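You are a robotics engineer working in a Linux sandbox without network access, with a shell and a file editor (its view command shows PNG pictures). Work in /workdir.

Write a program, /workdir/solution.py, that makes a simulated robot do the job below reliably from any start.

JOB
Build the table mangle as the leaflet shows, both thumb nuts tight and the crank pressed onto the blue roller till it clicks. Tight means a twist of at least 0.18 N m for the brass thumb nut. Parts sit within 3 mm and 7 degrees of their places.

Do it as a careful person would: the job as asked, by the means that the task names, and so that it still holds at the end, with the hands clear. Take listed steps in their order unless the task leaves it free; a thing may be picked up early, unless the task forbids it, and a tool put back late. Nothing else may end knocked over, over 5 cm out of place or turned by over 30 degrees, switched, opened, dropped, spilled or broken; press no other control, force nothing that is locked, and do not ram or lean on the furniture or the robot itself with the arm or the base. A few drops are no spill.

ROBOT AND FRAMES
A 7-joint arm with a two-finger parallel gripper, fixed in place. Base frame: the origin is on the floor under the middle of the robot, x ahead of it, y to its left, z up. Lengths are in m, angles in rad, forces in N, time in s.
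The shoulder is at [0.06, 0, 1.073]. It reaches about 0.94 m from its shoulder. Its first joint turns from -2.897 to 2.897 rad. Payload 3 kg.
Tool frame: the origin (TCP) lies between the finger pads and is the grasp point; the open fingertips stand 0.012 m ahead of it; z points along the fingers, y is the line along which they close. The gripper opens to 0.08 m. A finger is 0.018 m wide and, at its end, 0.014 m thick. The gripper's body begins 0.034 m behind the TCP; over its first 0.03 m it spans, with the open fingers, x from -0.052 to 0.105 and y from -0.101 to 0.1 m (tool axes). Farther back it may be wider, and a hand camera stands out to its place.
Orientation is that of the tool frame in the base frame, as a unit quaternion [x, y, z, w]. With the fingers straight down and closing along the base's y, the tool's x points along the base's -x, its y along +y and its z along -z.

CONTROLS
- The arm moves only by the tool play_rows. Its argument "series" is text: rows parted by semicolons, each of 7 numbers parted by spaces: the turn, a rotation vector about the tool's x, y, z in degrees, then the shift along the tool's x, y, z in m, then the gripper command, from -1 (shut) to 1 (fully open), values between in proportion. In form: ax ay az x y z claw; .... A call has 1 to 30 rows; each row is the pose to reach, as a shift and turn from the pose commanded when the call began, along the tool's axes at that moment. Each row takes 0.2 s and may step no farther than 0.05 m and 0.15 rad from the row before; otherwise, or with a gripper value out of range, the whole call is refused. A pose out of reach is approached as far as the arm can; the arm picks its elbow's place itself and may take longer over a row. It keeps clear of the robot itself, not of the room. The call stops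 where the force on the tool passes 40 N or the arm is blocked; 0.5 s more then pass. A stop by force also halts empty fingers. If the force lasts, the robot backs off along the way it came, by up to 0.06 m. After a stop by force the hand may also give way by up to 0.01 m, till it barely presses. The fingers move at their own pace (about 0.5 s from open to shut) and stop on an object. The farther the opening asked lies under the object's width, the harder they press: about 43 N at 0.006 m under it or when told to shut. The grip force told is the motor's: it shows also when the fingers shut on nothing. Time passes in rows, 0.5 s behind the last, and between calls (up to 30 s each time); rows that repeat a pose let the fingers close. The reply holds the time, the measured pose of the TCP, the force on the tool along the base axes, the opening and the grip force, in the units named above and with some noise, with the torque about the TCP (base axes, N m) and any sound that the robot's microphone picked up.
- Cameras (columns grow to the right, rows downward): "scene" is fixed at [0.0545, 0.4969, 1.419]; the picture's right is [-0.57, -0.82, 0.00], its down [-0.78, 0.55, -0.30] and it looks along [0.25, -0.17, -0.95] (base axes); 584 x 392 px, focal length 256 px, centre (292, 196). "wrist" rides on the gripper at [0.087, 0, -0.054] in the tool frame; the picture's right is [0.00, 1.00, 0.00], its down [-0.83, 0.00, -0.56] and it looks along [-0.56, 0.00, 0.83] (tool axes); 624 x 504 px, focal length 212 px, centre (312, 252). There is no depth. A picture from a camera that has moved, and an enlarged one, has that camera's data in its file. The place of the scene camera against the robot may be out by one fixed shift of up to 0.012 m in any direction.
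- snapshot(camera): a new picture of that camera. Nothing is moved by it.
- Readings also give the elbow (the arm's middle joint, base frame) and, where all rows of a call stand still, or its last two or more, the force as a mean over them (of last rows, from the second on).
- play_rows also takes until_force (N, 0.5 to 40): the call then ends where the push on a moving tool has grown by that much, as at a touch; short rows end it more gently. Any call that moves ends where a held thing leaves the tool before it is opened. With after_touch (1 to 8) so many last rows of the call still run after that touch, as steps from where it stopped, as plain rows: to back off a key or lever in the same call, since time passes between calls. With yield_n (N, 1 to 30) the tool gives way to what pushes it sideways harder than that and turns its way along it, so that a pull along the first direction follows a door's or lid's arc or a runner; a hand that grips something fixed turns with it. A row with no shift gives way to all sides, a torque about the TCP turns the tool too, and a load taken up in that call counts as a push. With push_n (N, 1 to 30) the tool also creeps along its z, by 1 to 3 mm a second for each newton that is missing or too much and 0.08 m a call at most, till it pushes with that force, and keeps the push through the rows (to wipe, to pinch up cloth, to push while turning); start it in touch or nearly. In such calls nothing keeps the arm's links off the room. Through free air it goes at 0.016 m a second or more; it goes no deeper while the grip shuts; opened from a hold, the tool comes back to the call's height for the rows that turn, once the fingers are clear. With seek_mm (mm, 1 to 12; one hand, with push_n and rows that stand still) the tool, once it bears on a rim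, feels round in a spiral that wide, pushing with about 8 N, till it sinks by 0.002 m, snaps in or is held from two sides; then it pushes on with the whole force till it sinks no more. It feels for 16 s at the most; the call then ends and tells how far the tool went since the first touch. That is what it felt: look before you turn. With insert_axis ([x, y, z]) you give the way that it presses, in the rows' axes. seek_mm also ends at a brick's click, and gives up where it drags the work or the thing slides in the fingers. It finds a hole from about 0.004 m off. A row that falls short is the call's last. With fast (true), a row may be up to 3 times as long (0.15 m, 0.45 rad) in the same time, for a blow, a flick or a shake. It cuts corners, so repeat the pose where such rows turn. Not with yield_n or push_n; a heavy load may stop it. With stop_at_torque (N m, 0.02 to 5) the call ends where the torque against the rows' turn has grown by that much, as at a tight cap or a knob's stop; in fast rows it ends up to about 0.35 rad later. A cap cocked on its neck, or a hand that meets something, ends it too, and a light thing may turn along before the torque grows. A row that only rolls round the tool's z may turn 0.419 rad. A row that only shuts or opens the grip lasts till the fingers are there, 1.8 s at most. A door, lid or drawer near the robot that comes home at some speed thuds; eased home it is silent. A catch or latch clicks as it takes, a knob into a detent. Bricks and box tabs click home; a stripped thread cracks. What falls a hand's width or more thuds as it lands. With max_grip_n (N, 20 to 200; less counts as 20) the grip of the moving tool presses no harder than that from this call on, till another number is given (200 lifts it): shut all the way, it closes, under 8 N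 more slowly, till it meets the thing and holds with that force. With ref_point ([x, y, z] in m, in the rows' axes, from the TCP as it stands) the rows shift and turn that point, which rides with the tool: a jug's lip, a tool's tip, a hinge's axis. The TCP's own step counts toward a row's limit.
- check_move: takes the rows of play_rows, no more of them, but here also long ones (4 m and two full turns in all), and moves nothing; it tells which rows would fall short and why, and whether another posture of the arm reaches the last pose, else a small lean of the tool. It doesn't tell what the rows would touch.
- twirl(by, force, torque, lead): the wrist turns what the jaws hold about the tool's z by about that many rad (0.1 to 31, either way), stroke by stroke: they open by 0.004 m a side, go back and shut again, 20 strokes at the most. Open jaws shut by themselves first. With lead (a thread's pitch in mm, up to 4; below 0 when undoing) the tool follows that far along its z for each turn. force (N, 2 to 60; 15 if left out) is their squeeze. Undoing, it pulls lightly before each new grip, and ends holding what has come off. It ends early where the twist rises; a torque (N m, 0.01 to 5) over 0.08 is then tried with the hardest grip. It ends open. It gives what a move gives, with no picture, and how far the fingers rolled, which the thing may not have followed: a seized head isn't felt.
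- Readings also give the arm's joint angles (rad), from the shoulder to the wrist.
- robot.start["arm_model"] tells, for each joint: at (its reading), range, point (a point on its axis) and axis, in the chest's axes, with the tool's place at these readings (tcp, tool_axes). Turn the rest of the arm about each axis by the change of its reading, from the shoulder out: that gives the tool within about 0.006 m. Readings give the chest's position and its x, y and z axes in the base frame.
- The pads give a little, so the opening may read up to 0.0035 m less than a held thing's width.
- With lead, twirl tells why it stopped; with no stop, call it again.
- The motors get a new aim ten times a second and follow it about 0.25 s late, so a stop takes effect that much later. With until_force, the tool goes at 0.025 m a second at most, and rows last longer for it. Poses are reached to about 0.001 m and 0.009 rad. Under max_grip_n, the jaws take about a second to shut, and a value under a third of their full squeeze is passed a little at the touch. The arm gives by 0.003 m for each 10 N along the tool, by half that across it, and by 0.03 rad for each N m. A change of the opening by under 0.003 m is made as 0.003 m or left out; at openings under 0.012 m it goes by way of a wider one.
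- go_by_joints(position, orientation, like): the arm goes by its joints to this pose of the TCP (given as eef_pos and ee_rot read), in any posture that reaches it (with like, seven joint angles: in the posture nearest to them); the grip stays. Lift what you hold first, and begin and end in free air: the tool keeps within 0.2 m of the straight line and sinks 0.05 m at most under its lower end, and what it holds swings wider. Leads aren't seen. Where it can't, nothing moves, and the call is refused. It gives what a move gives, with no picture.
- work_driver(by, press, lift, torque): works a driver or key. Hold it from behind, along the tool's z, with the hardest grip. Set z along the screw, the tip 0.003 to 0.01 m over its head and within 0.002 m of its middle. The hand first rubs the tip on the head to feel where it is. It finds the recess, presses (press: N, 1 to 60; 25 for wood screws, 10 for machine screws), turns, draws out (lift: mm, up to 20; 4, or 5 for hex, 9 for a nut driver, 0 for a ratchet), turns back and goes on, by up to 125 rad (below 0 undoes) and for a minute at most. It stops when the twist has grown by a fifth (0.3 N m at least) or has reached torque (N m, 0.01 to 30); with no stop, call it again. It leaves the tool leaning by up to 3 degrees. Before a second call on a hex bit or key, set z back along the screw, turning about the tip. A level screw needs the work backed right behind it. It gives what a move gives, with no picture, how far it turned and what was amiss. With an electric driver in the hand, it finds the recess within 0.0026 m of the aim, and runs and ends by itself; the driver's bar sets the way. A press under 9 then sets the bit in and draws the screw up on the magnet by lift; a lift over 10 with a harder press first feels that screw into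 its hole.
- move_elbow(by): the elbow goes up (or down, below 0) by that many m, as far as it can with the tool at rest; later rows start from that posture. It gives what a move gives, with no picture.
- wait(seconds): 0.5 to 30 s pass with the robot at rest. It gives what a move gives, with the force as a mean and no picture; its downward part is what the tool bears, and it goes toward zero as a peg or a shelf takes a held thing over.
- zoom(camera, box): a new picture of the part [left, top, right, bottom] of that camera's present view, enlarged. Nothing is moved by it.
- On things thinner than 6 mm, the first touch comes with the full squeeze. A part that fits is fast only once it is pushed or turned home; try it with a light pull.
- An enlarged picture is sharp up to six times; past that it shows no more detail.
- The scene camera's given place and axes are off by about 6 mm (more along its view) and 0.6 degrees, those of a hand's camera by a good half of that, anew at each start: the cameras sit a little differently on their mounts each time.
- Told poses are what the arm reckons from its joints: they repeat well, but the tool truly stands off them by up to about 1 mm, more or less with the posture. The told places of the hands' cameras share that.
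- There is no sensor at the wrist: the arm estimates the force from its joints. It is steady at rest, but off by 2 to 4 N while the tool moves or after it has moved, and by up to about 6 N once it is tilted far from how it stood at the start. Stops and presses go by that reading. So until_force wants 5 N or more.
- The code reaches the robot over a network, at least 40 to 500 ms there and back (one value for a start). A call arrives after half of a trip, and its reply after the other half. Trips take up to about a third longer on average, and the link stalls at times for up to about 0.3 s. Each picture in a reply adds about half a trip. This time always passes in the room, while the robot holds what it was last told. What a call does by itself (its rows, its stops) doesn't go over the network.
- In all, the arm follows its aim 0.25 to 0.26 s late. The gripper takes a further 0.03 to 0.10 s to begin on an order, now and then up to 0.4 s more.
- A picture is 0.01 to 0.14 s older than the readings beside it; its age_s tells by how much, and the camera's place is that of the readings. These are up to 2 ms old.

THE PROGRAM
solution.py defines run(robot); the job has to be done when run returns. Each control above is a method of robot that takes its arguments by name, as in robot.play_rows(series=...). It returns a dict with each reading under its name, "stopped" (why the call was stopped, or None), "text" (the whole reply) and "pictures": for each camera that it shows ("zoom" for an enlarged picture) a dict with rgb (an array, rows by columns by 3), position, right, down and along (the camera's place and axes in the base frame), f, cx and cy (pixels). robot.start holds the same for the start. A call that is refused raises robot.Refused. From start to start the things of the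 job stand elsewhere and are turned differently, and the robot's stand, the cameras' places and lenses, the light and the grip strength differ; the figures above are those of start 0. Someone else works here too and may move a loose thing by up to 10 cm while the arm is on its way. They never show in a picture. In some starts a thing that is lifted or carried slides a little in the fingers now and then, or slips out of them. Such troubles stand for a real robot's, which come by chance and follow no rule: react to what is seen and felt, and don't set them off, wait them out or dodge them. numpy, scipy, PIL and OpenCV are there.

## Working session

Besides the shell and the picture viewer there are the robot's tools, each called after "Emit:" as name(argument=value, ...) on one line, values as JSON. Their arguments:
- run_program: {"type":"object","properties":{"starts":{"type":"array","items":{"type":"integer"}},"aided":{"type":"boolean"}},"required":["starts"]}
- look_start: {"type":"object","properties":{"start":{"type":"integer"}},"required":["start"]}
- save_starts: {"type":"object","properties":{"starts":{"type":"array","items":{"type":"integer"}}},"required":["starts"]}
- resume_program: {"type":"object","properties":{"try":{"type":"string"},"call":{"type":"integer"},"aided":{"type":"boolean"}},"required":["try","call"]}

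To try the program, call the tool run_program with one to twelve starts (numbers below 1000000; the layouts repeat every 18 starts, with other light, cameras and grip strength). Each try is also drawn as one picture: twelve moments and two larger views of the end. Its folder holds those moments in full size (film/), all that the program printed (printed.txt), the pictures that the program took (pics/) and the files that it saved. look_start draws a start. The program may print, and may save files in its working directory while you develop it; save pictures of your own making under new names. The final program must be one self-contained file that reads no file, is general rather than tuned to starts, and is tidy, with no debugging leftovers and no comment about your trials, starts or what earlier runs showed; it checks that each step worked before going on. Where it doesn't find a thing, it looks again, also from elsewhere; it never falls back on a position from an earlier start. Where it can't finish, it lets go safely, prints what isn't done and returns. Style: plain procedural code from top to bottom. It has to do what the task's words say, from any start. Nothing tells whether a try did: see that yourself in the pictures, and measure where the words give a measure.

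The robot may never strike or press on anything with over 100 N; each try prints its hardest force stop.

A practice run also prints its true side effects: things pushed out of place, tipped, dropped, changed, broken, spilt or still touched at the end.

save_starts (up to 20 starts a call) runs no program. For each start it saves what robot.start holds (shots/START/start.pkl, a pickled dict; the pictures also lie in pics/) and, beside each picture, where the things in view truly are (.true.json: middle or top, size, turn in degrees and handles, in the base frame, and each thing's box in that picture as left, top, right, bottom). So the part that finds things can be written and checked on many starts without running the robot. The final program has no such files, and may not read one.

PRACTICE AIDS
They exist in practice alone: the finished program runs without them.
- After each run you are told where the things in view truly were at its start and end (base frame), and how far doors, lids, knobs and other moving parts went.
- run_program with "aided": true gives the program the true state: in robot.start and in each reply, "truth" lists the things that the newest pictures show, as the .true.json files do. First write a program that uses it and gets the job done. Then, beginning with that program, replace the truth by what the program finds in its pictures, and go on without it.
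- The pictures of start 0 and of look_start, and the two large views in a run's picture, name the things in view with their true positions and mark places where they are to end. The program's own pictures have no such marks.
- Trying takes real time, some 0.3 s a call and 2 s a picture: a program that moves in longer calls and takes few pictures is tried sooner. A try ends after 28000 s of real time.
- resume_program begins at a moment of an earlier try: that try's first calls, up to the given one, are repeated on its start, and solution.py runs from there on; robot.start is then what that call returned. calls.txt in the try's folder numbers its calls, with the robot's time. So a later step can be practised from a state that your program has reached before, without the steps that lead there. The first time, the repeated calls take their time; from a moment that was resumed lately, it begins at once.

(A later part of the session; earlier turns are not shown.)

```bash
cd /workdir && cat src/70_grip.py
```

```text
# ---------------------------------------------------------------- taking hold of parts and putting them down

HOVER = 38
STAND_OFF = 10


def around(count):
    return [turn(Z, 180 * k / count)[:3, 0] for k in range(count)]


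def grip_spots(name):
    """Where a part can be gripped from above: (point, line of closing, width, tilts of the tool, cost)."""
    slight, wide = (0, 8, 16, -8, -16, 26), (0, 10, -10, 15, -15, 25, -25, -30, 35, 46)
    if name == "gutter":
        return ([((x, 0, 19.5), Y, 55.4, slight, abs(x) / 10) for x in (0, 20, -20, 39, -39, 47, -47)]
                + [((x, s * 26.5, 17), Y, 3, slight, 20) for s in ENDS for x in (0, 39, -39)]
                + [((s * 90.5, y, 17), X, 3, wide, 20 + abs(y) / 4) for s in ENDS for y in (0, 12, -12)])
    if name.endswith("roller"):
        return [((x, 0, 0), Y, 38, slight, abs(x) / 5) for x in (0, 12, -12, 22, -22, 31, -31, 47, -47)]
    if name == "top bar":
        return ([((x, 0, 22.5), Y, 13.8, slight, abs(x) / 5) for x in (0, 12, -12, 22, -22, 31, -31)]
                + [((x, 0, 4), Y, 58, slight, 30 + abs(x) / 5) for x in (0, 40, -40)]
                + [((x, s * 24, 4), Z, 7.8, slight, 30 + abs(x) / 5) for s in ENDS for x in (0, 40, -40)])
    if name.endswith("bearing"):
        peg = [((0, 0, 27.5), X, 9, (0, 10, -10, 15, -15), 0)] if name == "black bearing" else []
        return peg + [((0, y, 7), X, 23, wide, abs(y)) for y in (0, 3, -3)] + [((0, 0, 7), Y, 27.8, wide, 12)]
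    if name == "spring":
        return [((0, 0, z), axis, 17.6, wide, cost) for z, cost in ((18, 0), (12, 10)) for axis in around(8)]
    if name == "thumb nut":
        return [((0, 0, 10.5), turn(Z, 15)[:3, :3] @ axis, 25, wide, 0) for axis in around(6)]
    if name == "crank":
        return [((x, 0, 0), Y, 22, tilts, 5 - x + cost) for x in (1, 3, 5)
                for tilts, cost in (((-16, -22, -28), 0), ((0, 16, 22, 28), 25))] + [((48, 58, 0), Y, 18.7, wide, 60)]
    return ([((x, 0, 53), Y, 43.8, slight, abs(x) / 5) for x in (0, 30, -30)]
            + [((s * 65, 0, 25), X, 16, wide, 20) for s in ENDS])


def squared_up(held, point, axis):
    """How a part lies in the hand once the jaws have closed on it along an axis through a point."""
    across = held[:3, :3] @ axis
    spot = apply(held, np.array(point) * MM)
    straight = Rotation.align_vectors([Y * np.sign(across[1])], [across])[0].as_matrix()
    return pose(spot * [1, 0, 1], straight) @ pose(-spot) @ held


def grip_at(part, tool, point, axis, width, cost, back=Z):
    return SimpleNamespace(tool=tool, point=point, axis=axis, width=width, cost=cost, back=back,
                           held=squared_up(inv(tool) @ part.T, point, axis))


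def within_reach(grips):
    """Those grips that the arm reaches, the plainest first."""
    if not grips:
        return []
    joints, margins = reach_margins([(grip.tool, raised(grip.tool, HOVER), pose(grip.back * HOVER * MM) @ grip.tool)
                                     for grip in grips])
    margins = margins.reshape(-1, 3).min(1)
    for grip, q, margin in zip(grips, joints[::3], margins):
        grip.cost += abs(q[6] - 0.8) + 30 * max(0, 0.2 - margin)
        for failed in state.failed:
            mm, degrees = distance(grip.tool, failed)
            grip.cost += 30 * (mm < 6) * (int(abs(grip.tool[:3, 1] @ failed[:3, 1]) > 0.95) + int(degrees < 12))
    return sorted((grip for grip, margin in zip(grips, margins) if margin > 0.08), key=lambda grip: grip.cost)


def top_grips(part):
    """Ways to take a part from above as it lies. The hand may go some way with a slope of the line of closing,
    and may roll a little round a roller. The gutter is best measured with the camera over its nearer end."""
    grips = []
    for point, axis, width, tilts, cost in grip_spots(part.name):
        across = part.T[:3, :3] @ axis
        slope = 90 - tilt_of(across)
        rolls = (0, 4, -4) if part.name.endswith("roller") else {0, np.clip(slope, -20, 20) * (abs(slope) > 8)}
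        for roll, tilt, side in product(rolls, tilts, (90, -90)):
            if abs(slope - roll) < np.degrees(np.arcsin(min(0.55, 13 / width))):
                upright = pose(apply(part.T, np.array(point) * MM)) @ turn(np.cross(across, Z), roll)
                tool = upright @ pointing_down(heading(across) + side, tilt)
                tips = apply(tool, hand_shapes(round(width + 6))[0]["corners"])
                rise = max(0, (ground_at(tips, 2) - tips[:, 2]).max() / MM + 2.3)
                awkward = cost + abs(tilt) / 4 + abs(roll) / 2 + abs(slope - roll) / 3 + 4 * max(0, rise - 10)
                if part.name == "gutter" and (part.T[:3, :3] @ point) @ tool[:3, 0] < 0:
                    awkward += 8
                grips.append(grip_at(part, raised(tool, rise), point, axis, width, awkward, upright[:3, 2]))
    return within_reach(grips)


def leg_grips(shelf):
    """Ways to take the feed shelf by a leg, from the side: in its place the rollers leave no room above it."""
    grips = []
    for side in TWO_WAYS:
        for end in ENDS:
            leg = side @ shift(end * 65, 0, 29)
            tool = leg @ turn(Z, end * 25) @ shift(y=-6) @ pointing_down(90, 62)
            grips.append(grip_at(shelf, shelf.T @ tool, leg[:3, 3] / MM, tool[:3, 1], 16, 0, -(shelf.T @ tool)[:3, 2]))
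    return within_reach(grips)


def pick_room(part, grip):
    """Sets how far the jaws open for a grip, and gives the hand's clearance on the way in to it.
    A grip from which the part does not show well counts as tighter."""
    tools = [pose(grip.back * mm * MM) @ grip.tool for mm in (0, 12, HOVER)]
    room, grip.opening = max((min(play, *(hand_room(tool, grip.width + 2 * play, part) for tool in tools)),
                              grip.width + 2 * play) for play in (7, 4))
    fingers = hand_shapes(round(grip.opening))[1]
    if room < 1 or min(least_room(fingers, tool, placed([part])) for tool in tools) < 0:
        return 0
    if least_room(hand_shapes(round(grip.width))[1], grip.tool, standing(part)) < 0.5 or not approachable(tools[-1]):
        return 0
    return max(min(room, 2), room - 8 * (1 - in_sight(some_points(part), grip.tool, part)))


def best_of(options, room_for, enough):
    """The option with the least cost, where each millimetre of room short of enough costs dearly."""
    best, least = None, np.inf
    for option in sorted(options, key=lambda option: option.cost):
        if option.cost >= least:
            break
        room = room_for(option)
        cost = option.cost + 6 * max(0, enough - room)
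        if room > 1 and cost < least:
            best, least = option, cost
    return best


def seat_for(held, width, step, play=0.08):
    """The step's place, among its like turns, that leaves the hand most room and the joints some play; and that room."""
    best = None, -1
    backs = [pose(-step.way * step.depth * share * MM) for share in (0, 0.5, 1)]
    backs += [pose((step.side * mm - step.way * STAND_OFF) * MM) @ backs[-1] for mm in (15, 30) if step.aside]
    tools = [[state.frame @ back @ seat @ inv(held) for back in backs] for seat in step.seats]
    joints, margins = reach_margins(tools)
    for seat, path, q, margin in zip(step.seats, tools, joints[::len(backs)], margins.reshape(-1, len(backs))):
        if margin.min() > play and tilt_of(-path[0][:3, 2]) < step.lean:
            room = min(hand_room(tool, width + 6) for tool in path)
            room = min(room, 12) * min(1, 0.5 + 2 * margin.min()) - 0.1 * abs(q[6] - 0.8)
            best = max(best, (seat, room), key=lambda option: option[1])
    return best


def plan_grip(part, step):
    """A grip in which the part can be put in its place."""
    def room_for(grip):
        room = pick_room(part, grip)
        return min(room + 4, seat_for(grip.held, grip.width, step)[1]) if room > 1.5 else 0

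    if lean_of(part.name, part.T) > (5 if part.name in (*SMALL, "feed shelf") else 10):
        return None
    return best_of(leg_grips(part) if part.name == "feed shelf" else top_grips(part), room_for, 9)


def way_down(name, held, width):
    """How to hold the tool to set a held part down on the origin, and what that costs: mainly the lean left over."""
    options = []
    for tilt, roll in product(range(-36, 65, 2), (0, 16, -16) if name == "top bar" else (0,)):
        tool = turn(X, roll) @ pointing_down(0, tilt)
        corners = apply(tool @ held, SHAPES[name]["corners"])
        tool = pose(-np.r_[apply(tool @ held, middle_of(name))[:2], corners[:, 2].min()]) @ tool
        fall = max(0, 1 - apply(tool, hand_shapes(round(width + 10))[1]["corners"])[:, 2].min() / MM,
                   3 - apply(tool, PALM["corners"])[:, 2].min() / MM)
        options.append((lean_of(name, tool @ held) + 4 * fall + abs(tilt) / 20, raised(tool, fall)))
    return min(options, key=lambda option: option[0])


def plan_shift(part):
    """A grip in which the part can be set down elsewhere, as upright as may be."""
    grips = top_grips(part)
    for grip in grips:
        grip.cost += 1.5 * way_down(part.name, grip.held, grip.width)[0]
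    return best_of(grips, lambda grip: pick_room(part, grip), 4)


def check_again(part):
    """A last look from close by, unless a neighbour hides the part. Sets its pose right and tells by how much,
    or forgets it where it is no longer there."""
    if in_sight(some_points(part), state.tool, part) < 0.5:
        return np.eye(4)
    view = photo(extent(part.name, part.T), 5)
    belief = trust((1.5, 1.5, 0.1 if part.name == "spring" else 0.7), (0.5, 0.5, 2))
    T, share, _ = fit(SHAPES[part.name], part.T, [view], belief, screens=standing(part))
    log('hover fit %.2f' % share, g6(T, part.T)); show(view, part.name, T)  # dev
    if share < 0.45 or distance(T, part.T)[0] > 4:
        state.loose.remove(part)
        raise Trouble("the %s is no longer where it was" % part.name)
    moved, part.T = T @ inv(part.T), T
    return moved


def look_in_hand():
    """Measures how the part lies between the fingers. Once seen there it is taken to stay so,
    unless the picture clearly shows that it has slid or swung."""
    held = state.held
    doubt = trust(0.05, 0.1) if held.seen else trust((1, 1, 0.2), (0.2, 0.2, 1))
    view = photo(extent(held.name, state.tool @ held.T), 8)
    shape, screens = SHAPES[held.name], standing()
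    free, reaches = trust((2, 0.2, 2), (0.6, 2, 0.6), view.tool), (3, 2, 1.5, 1, 0.7, 0.5)
    T, share, _ = fit(shape, view.tool @ held.T, [view], doubt, reaches[1:], screens)
    for along, down, swings in ((-3, 0, 3), (0, 3), (-8, 0, 8)), (range(-10, 11, 4), (0, 4, 8, 12), range(-60, 61, 10)):
        guesses = [view.tool @ shift(x, 0, z) @ turn(Y, a) @ held.T for x in along for z in down for a in swings]
        if len(guesses) > 20:
            guesses = sorted(guesses, key=lambda guess: -fit(shape, guess, [view], free, (3, 2))[1])[:8]
        slid = best_fit(shape, guesses, [view], free, reaches, screens)
        log('in hand %.2f/%.2f w %.1f' % (share, slid[1], state.width), g6(inv(view.tool) @ T, held.T), g6(inv(view.tool) @ slid[0], held.T))  # dev
        if slid[1] > share + 0.14:
            T, share, _ = slid
        if share > 0.55:
            break
    show(view, held.name, T)  # dev
    if share < 0.35:
        raise Trouble("the %s does not lie in the hand as it should" % held.name)
    held.T, held.seen = inv(view.tool) @ T, True


def close_on(tool, back, width):
    """Feels the open hand in to a pose and shuts it on something of that width."""
    state.way_back = back, state.aim
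    move(pose(back * (HOVER - 8) * MM) @ tool, step=15)
    left = feel(tool, -back, 8, HOVER)
    if left > 5:
        raise Trouble("the fingers met something on their way in")
    if state.reply["stopped"]:
        move(pose(back * 1.5 * MM) @ state.aim)
    opening = state.opening
    set_opening(0)
    log('gripped w %.1f of %.1f F' % (state.width, width), state.force.round(1), g6(state.tool, tool))  # dev
    if not -4 < state.width - width < 2.5:
        set_opening(opening)
        raise Trouble("the jaws did not close on the part as they should")


def pick(part, grip):
    log('grip', part.name, np.round(grip.point), grip.axis, 'tilt %.0f' % np.degrees(np.arcsin(grip.tool[2, 0])), grip.opening)  # dev
    state.opening = grip.opening
    travel(pose(grip.back * HOVER * MM) @ grip.tool, [grip.tool, raised(grip.tool, 1.5 * HOVER)])
    state.failed.append(check_again(part) @ grip.tool)
    close_on(state.failed[-1], grip.back, grip.width)
    state.failed.clear()
    state.loose.remove(part)
    state.held = SimpleNamespace(name=part.name, width=grip.width, mishaps=0, seen=False,
                                 T=squared_up(inv(state.tool) @ part.T, grip.point, grip.axis))
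    state.way_back = Z, raised(state.aim, HOVER)
    if in_sight(some_points(part), state.tool) > 0.7:
        look_in_hand()
    draw_back()


def let_go(play=3):
    """Opens the jaws a little; gives the part as it was left."""
    held, state.held = state.held, None
    part = Part(held.name, state.tool @ held.T)
    set_opening(held.width + 2 * play)
    return part


def levelled(name, T):
    """A part as it comes to rest on the board when it is let go in a pose."""
    T = right_way_up(name, T)
    up = T[:3, 2] * (np.sign(T[2, 2]) if name == "crank" else 1)
    R = Rotation.align_vectors([Z], [up])[0].as_matrix() if lean_of(name, T) < 45 else np.eye(3)
    return resting(name, pose(R=R) @ T, apply(T, middle_of(name)))


def free_places(held):
    """Tool poses that set the held part down on a free spot of the board, the handiest first."""
    drop = way_down(held.name, held.T, held.width)[1]
    spots = apply(state.board, box(range(-350, 420, 30), range(-240, 0, 30), (0,)) * MM)
    taken = np.vstack([apply(T, shape["skin"][::5]) for shape, T in standing()])
    room = np.array([np.linalg.norm(taken[:, :2] - spot[:2], axis=1).min() / MM for spot in spots])
    tools = np.array([pose(spot) @ turn(Z, yaw) @ drop for spot in spots[room > 40] for yaw in range(0, 360, 30)])
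    joints, margins = reach_margins(tools)
    costs = (np.linalg.norm(tools[:, :2, 3] - state.aim[:2, 3], axis=1) / MM / 8 + 5 * np.abs(joints[:, 6] - 0.8)
             - 100 * np.minimum(margins, 0.35) - np.repeat(np.minimum(room[room > 40], 40 + 1.3 * radius_of(held.name)), 12))
    return [tools[k] for k in np.argsort(costs) if margins[k] > 0.1]


def spot_for(held):
    """Where to set the held part down: if it can be, so that it can be taken to its place from there."""
    step = next(step for step in STEPS if step.name == held.name)
    hand = [PALM, hand_shapes(round(held.width + 10))[1]]
    fair = []
    for tool in free_places(held):
        part = Part(held.name, levelled(held.name, tool @ held.T))
        if (all(distance(tool, failed)[0] > 50 for failed in state.failed)
                and ground_at(extent(part.name, part.T)).min() == state.board[2, 3] and in_reach(raised(tool, 2 * HOVER))
                and least_room(SHAPES[part.name], part.T, standing()) > 18
                and all(least_room(shape, tool, standing()) > 10 for shape in hand) and approachable(raised(tool, 20))
                and keeps_clear(raised(tool, 160), [raised(tool, 20)], 7)):
            state.loose.append(part)
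            handy = lean_of(part.name, part.T) > 45 or plan_grip(part, step)
            state.loose.remove(part)
            if handy:
                return tool
            fair.append(tool)
            if len(fair) > 40:
                break
    if not fair:
        raise Trouble("there is no free spot for the %s" % held.name)
    return fair[0]


def set_down_at(tool):
    """Lowers the held part toward a pose of the tool till it stands, and leaves it there."""
    state.way_back = Z, state.aim
    feel(tool, -Z, 7, HOVER)
    part = let_go(5)
    state.loose.append(Part(part.name, levelled(part.name, part.T)))
    back_out(HOVER)


def put_down():
    tool = spot_for(state.held)
    log('put down', state.held.name, on_board(tool[:3, 3]), 'tilt %.0f' % np.degrees(np.arcsin(tool[2, 0])), 'lean %.0f' % lean_of(state.held.name, tool @ state.held.T))  # dev
    state.failed.append(tool)
    travel(raised(tool, 20), [tool, tool @ shift(z=-HOVER)])
    state.failed.clear()
    set_down_at(tool)


def in_the_way(part):
    """A neighbour without which the part could be taken."""
    others = [other for other in state.loose if other is not part]
    for other in sorted(others, key=lambda other: np.linalg.norm(centre_of(other) - centre_of(part)))[:5]:
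        state.loose.remove(other)
        grip = plan_shift(part)
        state.loose.append(other)
        if grip and plan_shift(other):
            return other
    raise Trouble("the hand cannot get at the %s" % part.name)


def fetch(step):
    """Finds a part for the step and takes it; one that lies badly, or is in the way, is first set down elsewhere."""
    for _ in range(6):
        if missing() != state.unfound or all(part.name != step.name for part in state.loose):
            survey()
        parts = [part for part in state.loose if part.name == step.name]
        if not parts:
            raise Trouble("no %s was found" % step.name)
        part = min(parts, key=lambda part: (lean_of(part.name, part.T) // 5, -on_board(centre_of(part))[0]))
        if not locate(part):
            continue
        if grip := plan_grip(part, step):
            return pick(part, grip)
        if not (grip := plan_shift(part)):
            part = in_the_way(part)
            grip = locate(part) and plan_shift(part)
        if grip:
            pick(part, grip)
            put_down()
    raise Trouble("the %s could not be laid handy" % step.name)
```

```bash
cd /workdir && cat src/80_build.py
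```

```text
# ---------------------------------------------------------------- putting parts in

TIGHT = 0.18
TWO_WAYS = [np.eye(4), turn(Z, 180)]
ANY_WAY = [turn(Z, yaw) for yaw in range(0, 360, 15)]


def frame_from_here(marks, frame):
    """The frame's pose as the hand's camera sees it round the marks, free of the arm's own errors."""
    view = photo(apply(state.frame, marks * MM), 6)
    screens = placed(state.built) + [(SHAPES[state.held.name], view.tool @ state.held.T)]
    T, share, _ = fit(FRAME, frame, [view], trust(0.7, 0.1), (2.5, 2, 1.5, 1, 0.7, 0.7), screens)
    centre = pose(marks.mean(0) * MM); log('frame here %.2f' % share, g6(inv(state.frame) @ T @ centre, centre)); show(view, FRAME, T)  # dev
    return T if share > 0.4 else frame


def bring_near(step):
    """Carries the held part to where its way in begins, or in front of that, and makes sure of how it lies in the hand.
    Gives the tool's poses at the seat and at the beginning of the way in, both counted from the frame."""
    held = state.held
    for _ in range(4):
        seat, room = seat_for(held.T, held.width, step, 0.045)
        log('seat room %.1f' % room)  # dev
        if room < 0.5:
            raise Trouble("the hand has no room to put the %s in as it holds it" % step.name)
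        seat = seat @ inv(held.T)
        ways_in = [shift(z=mm) @ pose(-step.way * (step.depth + STAND_OFF) * MM) @ seat for mm in range(0, 61, 15)]
        front = state.frame @ pose(step.side * step.aside * MM)
        way_in = next((tool for tool in ways_in if not step.aside or free_room(front @ tool) > 5), ways_in[-1])
        carry_to(front @ way_in, [state.frame @ way_in, state.frame @ seat])
        before = held.T
        look_in_hand()
        if max(distance(before, held.T)) < 2:
            return seat @ before @ inv(held.T), way_in @ before @ inv(held.T)
    raise Trouble("the %s keeps sliding in the fingers" % step.name)


def line_up(step):
    """Brings the held part to its way in and measures it against the frame; gives the tool's pose at the seat."""
    seat, way_in = bring_near(step)
    x, _, z = step.place[:3, 3] / MM
    marks = box((x - 15, x + 15), (-30, 30), (90, 160)) if x else box((-110, 110), (-30, 30), (10, 160))
    frame = state.frame
    if step.aside:
        frame = frame_from_here(marks if z > 50 else box((-110, 110), (-70, 0), (10, 60)), frame)
        move(frame @ pose(step.side * step.aside * MM) @ way_in)
        state.way_back = frame[:3, :3] @ step.side, state.aim
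        if feel(frame @ way_in, -frame[:3, :3] @ step.side, 7) > 2:
            raise Trouble("the %s met something in front of its place" % step.name)
    state.way_back = -state.frame[:3, :3] @ step.way, state.aim
    return frame_from_here(marks, frame) @ seat


def work_in(seated, step, enough):
    """Feels the held part along its way to the seat till it is within so many millimetres. Where it catches, it is
    tried a little to each side, first to the side that it is pushed to."""
    way = state.frame[:3, :3] @ step.way
    sides = np.array([Y, np.cross(step.way, Y)]) @ state.frame[:3, :3].T
    beyond = 0 if step.early else 1.5
    for k, aside in enumerate([(0, 0), (1, 0), (-1, 0), (1.8, 0), (0, 1), (0, -1), (-1.8, 0)]):
        goal = pose((aside @ sides + beyond * way) * MM) @ seated
        if k:
            move(pose(-way * (left + 5) * MM) @ goal, step=5)
        left = feel(goal, way, step.force, max(12, step.depth / 5))
        if left - beyond < enough:
            log('WENT IN', step.name, k, ((aside @ sides) @ state.frame[:3, :3]).round(1), 'tool x', (state.aim[:3, 0] @ state.frame[:3, :3]).round(1)) if k else None  # dev
            return
        if not k:
            sides *= np.where(sides @ state.force < 0, -1, 1)[:, None]
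        move(pose(-way * (left + 5) * MM) @ goal, step=10)
    raise Trouble("the %s did not go in" % step.name)


def lower_in(step):
    """Lets the held part down into its place and leaves it there."""
    work_in(line_up(step), step, 2)
    shelf = step.name == "feed shelf"
    state.built.append(Part(step.name, raised(let_go(5 if shelf else 3).T, -step.early)))
    if shelf:
        back_out(45)
    draw_back()


def twist_after_turn():
    """Turns the tool on clockwise by a little, and gives the twist about the vertical that the arm then feels."""
    play([state.aim @ turn(Z, 4)] * 2)
    return state.reply["ft_torque"][2]


def tighten(over_nut):
    """Twirls the nut under the tool down its stud, then turns it on with the hardest grip till it bears a twist
    well over that asked for. The jaws open right then, before they ride over the nut's corners and push it back."""
    for _ in range(3):
        for _ in range(4):
            reply = note(state.robot.twirl(by=31, torque=0.3, lead=1))
            state.aim, state.opening = state.tool, state.width
            log('twirl', reply['stopped'], reply.get('fingers rolled'), on_board(state.tool[:3, 3]))  # dev
            if reply["stopped"]:
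                break
        move(pose(over_nut, state.aim[:3, :3]) @ turn(Z, np.clip(np.degrees(-0.5 - state.joints[6]), -170, 170)), step=2)
        idle = np.mean([twist_after_turn() for _ in range(6)][1:])
        set_opening(0)
        twists = []
        while len(twists) < 24 and (len(twists) < 3 or np.mean(twists[-3:]) < 1.6 * TIGHT):
            twists.append(twist_after_turn() - idle)
        log('TWIST idle %.2f' % idle, np.round(twists, 2), 'w %.1f' % state.width, state.heard)  # dev
        set_opening(37)
        if np.mean(twists[-3:]) >= 1.6 * TIGHT:
            return True
    return False


def screw_on(step):
    """Sets the held nut on its stud, searching round where it meets the stud's tip, and turns it till it is tight."""
    seated = line_up(step)
    if feel(seated, -Z, 8) > 1.5:
        play([state.aim] * 2, push_n=8, seek_mm=3)
        log('seek', state.reply['stopped'], g6(inv(state.frame) @ state.tool, inv(state.frame) @ seated))  # dev
    if (state.tool - seated)[2, 3] > 4 * MM:
        raise Trouble("the thumb nut did not go onto its stud")
    state.built.append(Part(step.name, raised(state.tool @ state.held.T, -step.early)))
    state.held = None
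    if not tighten(at_height(state.tool, seated[2, 3] - (step.early - 0.5) * MM)[:3, 3]):
        state.faults.append("a thumb nut did not get tight")
    draw_back()


def press_on(step):
    """Slides the held crank onto the blue roller's shaft and presses till it clicks. The roller, which gives way
    to the push, is drawn back to the middle, and the crank is left to sink till it hangs."""
    seated = line_up(step)
    way = state.frame[:3, :3] @ step.way
    state.heard = ""
    work_in(seated, step, 3)
    for _ in range(16):
        if "snap" in state.heard or "click" in state.heard:
            break
        play([pose(way * MM) @ state.aim] * 2)
        log('press', on_board(state.tool[:3, 3]), state.force @ state.frame[:3, :3], state.heard)  # dev
    else:
        raise Trouble("the crank did not click")
    state.built.append(Part(step.name, seated @ state.held.T))
    state.held, width = None, state.held.width
    play(line(state.aim, pose(way * ((seated - state.aim)[:3, 3] @ way)) @ state.aim, 2))
    set_opening(width + 6)
    back_out(60)
    note(state.robot.wait(seconds=25))


# ---------------------------------------------------------------- the leaflet's steps

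def step_for(name, place, turns, depth, fasten=lower_in, early=0, way=-Z, lean=40, aside=0, side=-Y, force=11):
    """A step: the part's place in the frame, its like turns there, and how far before it the way in begins. The part
    is let go early by so much, and comes to its way in level from a side, from so far aside."""
    seats = [pose(-way * early * MM) @ place @ T for T in turns]
    return SimpleNamespace(name=name, place=place, seats=seats, depth=depth, fasten=fasten, early=early, way=way,
                           lean=lean, aside=aside, side=side, force=force)


STEPS = [
    step_for("gutter", shift(z=12), TWO_WAYS, 16, early=1, aside=75),
    *[step_for("brass bearing", shift(s * UPRIGHT_X, 0, 30), TWO_WAYS, 38, early=67) for s in ENDS],
    step_for("plain roller", shift(z=51), TWO_WAYS, 95),
    step_for("blue roller", shift(z=89), TWO_WAYS[:1], 57),
    *[step_for("black bearing", shift(s * UPRIGHT_X, 0, 96), TWO_WAYS, 39) for s in ENDS],
    *[step_for("spring", shift(s * UPRIGHT_X, 0, 110), ANY_WAY, 25) for s in ENDS],
    step_for("top bar", shift(z=POST_TOP), TWO_WAYS, 26, aside=70),
    *[step_for("thumb nut", shift(s * UPRIGHT_X, -s * STUD_Y, 142), ANY_WAY, 11, screw_on, early=6, lean=2) for s in ENDS],
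    step_for("crank", shift(124.5, 0, 89), [np.eye(4), turn(X, 180)], 18, press_on, way=-X, aside=45, side=X,
             force=8),
    step_for("feed shelf", shift(0, -52, 12), TWO_WAYS, 18, lean=70, aside=48, force=8),
]


def measure(part, step):
    """Looks how a part sits in the frame. Gives its offset from its place in the frame's millimetres and how many
    degrees it is askew, or None where it does not show there."""
    views = [None]
    for _ in range(2):
        views = look_at(centre_of(part), radius_of(part.name) + (22 if part.name in SMALL else 0), part, views[0])
        frame, share = frame_in(views, (4, 3, 2, 1.5, 1, 0.7))
        if share < 0.3 or distance(frame @ step.place, state.frame @ step.place)[0] > 2.5:
            log('frame in doubt %.2f' % share, g6(frame @ step.place, state.frame @ step.place))  # dev
            follow_frame()
            frame, share = frame_in(views, (4, 3, 2, 1.5, 1, 0.7))
        seen = frame @ inv(state.frame)
        screens = [(FRAME, frame)] + [(SHAPES[other.name], seen @ other.T) for other in state.built if other is not part]
        guesses, belief = [seen @ part.T, frame @ step.place], trust(2, 3)
        if part.name == "crank":
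            guesses = [frame @ step.place @ turn(X, angle) for angle in range(-180, 1, 10)]
        elif part.name.endswith("roller"):
            guesses = [frame @ shift(x) @ step.place for x in (-3, 0, 3)]
        elif part.name == "gutter":
            belief = trust((2, 2, 0.3), (0.5, 0.5, 3))
        elif part.name == "spring":
            guesses, belief = [frame @ shift(z=z) @ step.place for z in (0, 10)], trust((2, 2, 0.03), 3)
        T, share, _ = best_fit(SHAPES[part.name], guesses, views, belief, (3, 2, 1.5, 1, 0.7, 0.5), screens)
        built_log(part, step, inv(frame) @ T, share, views, T, frame)  # dev
        if share > 0.45:
            part.T = inv(seen) @ T
            return offset_of(inv(frame) @ T, step)
    return None


def offset_of(T, step):
    point = middle_of(step.name) * (step.name != "crank")
    axes = [0] if step.name == "crank" or step.name.endswith("roller") else [2] if len(step.seats) > 2 else [0, 2]
    askew = max(np.degrees(np.arccos(min(1, abs(T[:3, k] @ step.place[:3, k])))) for k in axes)
    return (apply(T, point) - apply(step.place, point)) / MM, askew


def grip_in_frame(part, tools, width, opening):
    """Shuts the jaws on a part that is built in, in the roomiest of the tool's poses; gives that pose."""
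    tools = [tool for tool in tools if in_reach(tool, tool @ shift(z=-HOVER))]
    tool = max(tools, key=lambda tool: least_room(PALM, tool, standing()), default=None)
    if tool is None or least_room(PALM, tool, standing()) < 0:
        raise Trouble("the hand cannot get at the %s" % part.name)
    state.opening = opening
    travel(tool @ shift(z=-1.5 * HOVER), [tool])
    close_on(tool, -tool[:3, 2], width)
    return tool


def slide_roller(part, mm):
    """Slides a roller along its axis, holding it by its body, or by the crank's hub once that is on."""
    by_hub = any(other.name == "crank" for other in state.built)
    z, width = on_board(part.T[:3, 3])[2], 22 if by_hub else 38
    places = [(-31, 0, 0), (31, 180, 0), (-39, 0, -8), (39, 180, -8)]
    if by_hub:
        places = [(127.5 - mm, yaw, tilt) for yaw, tilt in ((180, 22), (180, 28), (0, -28), (0, -34))]
    grip_in_frame(part, [state.frame @ shift(x, 0, z + 3 * by_hub) @ pointing_down(yaw, tilt) for x, yaw, tilt in places],
                  width, width + 12)
    ease_to(pose(state.frame[:3, 0] * mm * MM) @ state.tool)
    set_opening(width + 12)
    draw_back()


def off_its_peg(step):
    """Looks straight down on a step's spring. Gives by how many millimetres it stands off its bearing's peg
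    along the rollers, or nought where the picture does not tell."""
    top = state.frame @ step.place @ shift(z=24)
    tools = [top @ shift(z=115) @ pointing_down(yaw) @ pose(-CAMERA[:3, 3]) for yaw in range(0, 360, 30)]
    travel(min(tools, key=lambda tool: distance(tool, state.aim)[1] + 1000 * (not in_reach(tool))))
    view = photo(apply(top, box((-12, 12), (-16, 16), (-24, 0)) * MM), 3)
    frame = frame_in([view], (3, 2, 1.5, 1, 0.7))[0]
    rocked = [frame @ step.place @ shift(z=-13) @ turn(X, degrees) @ shift(z=-1) for degrees in (-5, 0, 5)]
    bearing, share, _ = best_fit(SHAPES["black bearing"], rocked, [view], trust((1, 1, 0.05), (0.05, 0.05, 3)),
                                 (1.5, 1, 0.7, 0.5), [(FRAME, frame), (SHAPES["spring"], frame @ step.place)])
    guesses = [bearing @ shift(*offset) for offset in box((-1, 0, 1), (-1, 0, 1), (14,))]
    coil, coil_share, _ = best_fit(TOP_COIL, guesses, [view], trust((2, 2, 0.05), 0.05), (1, 0.7, 0.5, 0.4))
    log('PEG %.2f %.2f' % (share, coil_share), ((inv(bearing) @ coil)[:2, 3] / MM).round(2), 'bearing', g6(inv(frame) @ bearing @ shift(z=14), step.place)[:3], 'coil', (apply(inv(frame) @ coil, [0, 0, .021]) / MM).round(1)); show(view, TOP_COIL, coil); show(view, 'black bearing', bearing, 1)  # dev
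    return (inv(bearing) @ coil)[0, 3] / MM * (min(share, coil_share) > 0.5)


def centre_spring(number):
    """A spring has play on its peg, and so has its bearing in the frame. So that the two do not add up,
    the spring is set in the middle of the peg."""
    spring = state.built[number]
    for _ in range(3):
        off = off_its_peg(STEPS[number])
        if not 0.5 < abs(off) < 2.5:
            return
        x = apply(inv(state.frame), centre_of(spring))[0] / MM
        tool = grip_in_frame(spring, [state.frame @ shift(x, 0, 130) @ pointing_down(yaw) for yaw in (90, -90)], 17.6, 26)
        across = pose(-state.frame[:3, 0] * off * MM)
        ease_to(raised(across @ tool, 1))
        log('CENTRE spring %.1f' % off, g6(inv(state.frame) @ state.tool, inv(state.frame) @ across @ tool))  # dev
        spring.T = across @ spring.T
        set_opening(26)
        draw_back()


def centre_roller(number):
    """A roller has play along its axis and can creep; this keeps it in the middle."""
    part, step = state.built[number], STEPS[number]
    for _ in range(3):
        found = measure(part, step)
        if found is None or abs(found[0][0]) < 1.3:
            return
        log('CENTRE', part.name, found[0])  # dev
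        slide_roller(part, -found[0][0])


def confirm(number):
    """Checks that a step's part sits in its place. One that does not, or turns up elsewhere, counts as loose again."""
    part, step = state.built[number], STEPS[number]
    if step.name.endswith("roller"):
        centre_roller(number)
    if step.name == "spring":
        centre_spring(number)
    found = measure(part, step)
    if sits_well(found, 2.8) or step.fasten is not lower_in:
        return
    lacking = missing().count(step.name)
    state.built.remove(part)
    if found:
        state.loose.append(part)
    else:
        survey()
        if missing().count(step.name) > lacking:
            return state.built.append(part)
    raise Trouble("the %s does not sit as it should" % step.name)


def sits_well(found, mm):
    return found is not None and np.linalg.norm(found[0]) < mm and found[1] < 7


def after_slip(step):
    """A part that slipped out right over its place may have fallen into it, and is looked for there first."""
    part, state.slipped = state.slipped, None
    place = state.frame @ step.place
    if part.name == step.name and np.linalg.norm((part.T - place)[:2, 3]) < 12 * MM:
        if step.fasten is lower_in:
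            state.built.append(Part(step.name, place))
        elif step.fasten is screw_on:
            state.loose.append(Part(step.name, raised(place, step.early)))


def carry_out(number):
    """One step of the leaflet, tried again where something goes wrong."""
    step = STEPS[number]
    checkpoint(); log('=====', number, step.name)  # dev
    for _ in range(8):
        try:
            draw_back()
            if state.slipped:
                after_slip(step)
            if len(state.built) == number:
                mishaps = state.held.mishaps if state.held else 0
                if state.held and (mishaps > 1 or state.held.name != step.name):
                    put_down()
                if mishaps:
                    follow_frame()
                if not state.held:
                    if step.name == "black bearing":
                        centre_roller(BLUE_ROLLER)
                    fetch(step)
                step.fasten(step)
            return confirm(number)
        except (Trouble, state.robot.Refused) as trouble:
            print("Trying again: %s." % trouble)
            if state.held:
                state.held.mishaps += 1
            log('TROUBLE', trouble); checkpoint()  # dev
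    raise Trouble("the %s could not be fitted" % step.name)


BLUE_ROLLER = 4


def inspect():
    """A last look at all that is built."""
    centre_roller(BLUE_ROLLER)
    for part, step in zip(state.built, STEPS):
        if not sits_well(measure(part, step), 3):
            state.faults.append("the %s may not sit in its place" % step.name)


def clear_hand():
    """Sets down what is still held, if need be right where the hand is, and takes the hand well away."""
    for attempt in range(4):
        try:
            draw_back()
            if state.held and attempt < 3:
                put_down()
            elif state.held:
                set_down_at(at_height(state.aim, state.board[2, 3]))
            state.opening = FULL_OPENING
            return travel(state.board @ shift(0, -170, 280) @ pointing_down(-90))
        except (Trouble, state.robot.Refused) as trouble:
            print("Trying again: %s." % trouble)
    state.faults.append("the hand could not be taken away")


def begin(robot):
    arm = {key: np.array(value) for key, value in robot.start["arm_model"].items()}
    arm["chest"] = np.array(robot.start["chest position"])
    vars(state).update(robot=robot, arm=arm, shoulder=arm["chest"] + arm["point"][0], mount=np.eye(4),
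                       focal=robot.start["pictures"]["wrist"]["f"], opening=FULL_OPENING, heard="", way_back=None,
                       built=[], loose=[], leaflet=[], held=None, faults=[], surveys=0, unfound=None, slipped=None,
                       failed=[])
    note(robot.start)
    state.aim = state.tool


def run(robot):
    robot = Spy(robot)  # dev
    resume(robot) if CP else None  # dev
    if not CP:  # dev
        begin(robot)
    try:
        if not CP:  # dev
            find_frame()
        for number in range(len(state.built), len(STEPS)):
            carry_out(number)
        inspect()
    except (Trouble, robot.Refused) as trouble:
        state.faults.append(str(trouble))
    if state.leaflet:
        clear_hand()
    if len(state.built) < len(STEPS):
        state.faults.append("still to be fitted: " + ", ".join(step.name for step in STEPS[len(state.built):]))
    print("Not done: %s." % "; ".join(state.faults) if state.faults else "The mangle is built.")
    report()  # dev
```

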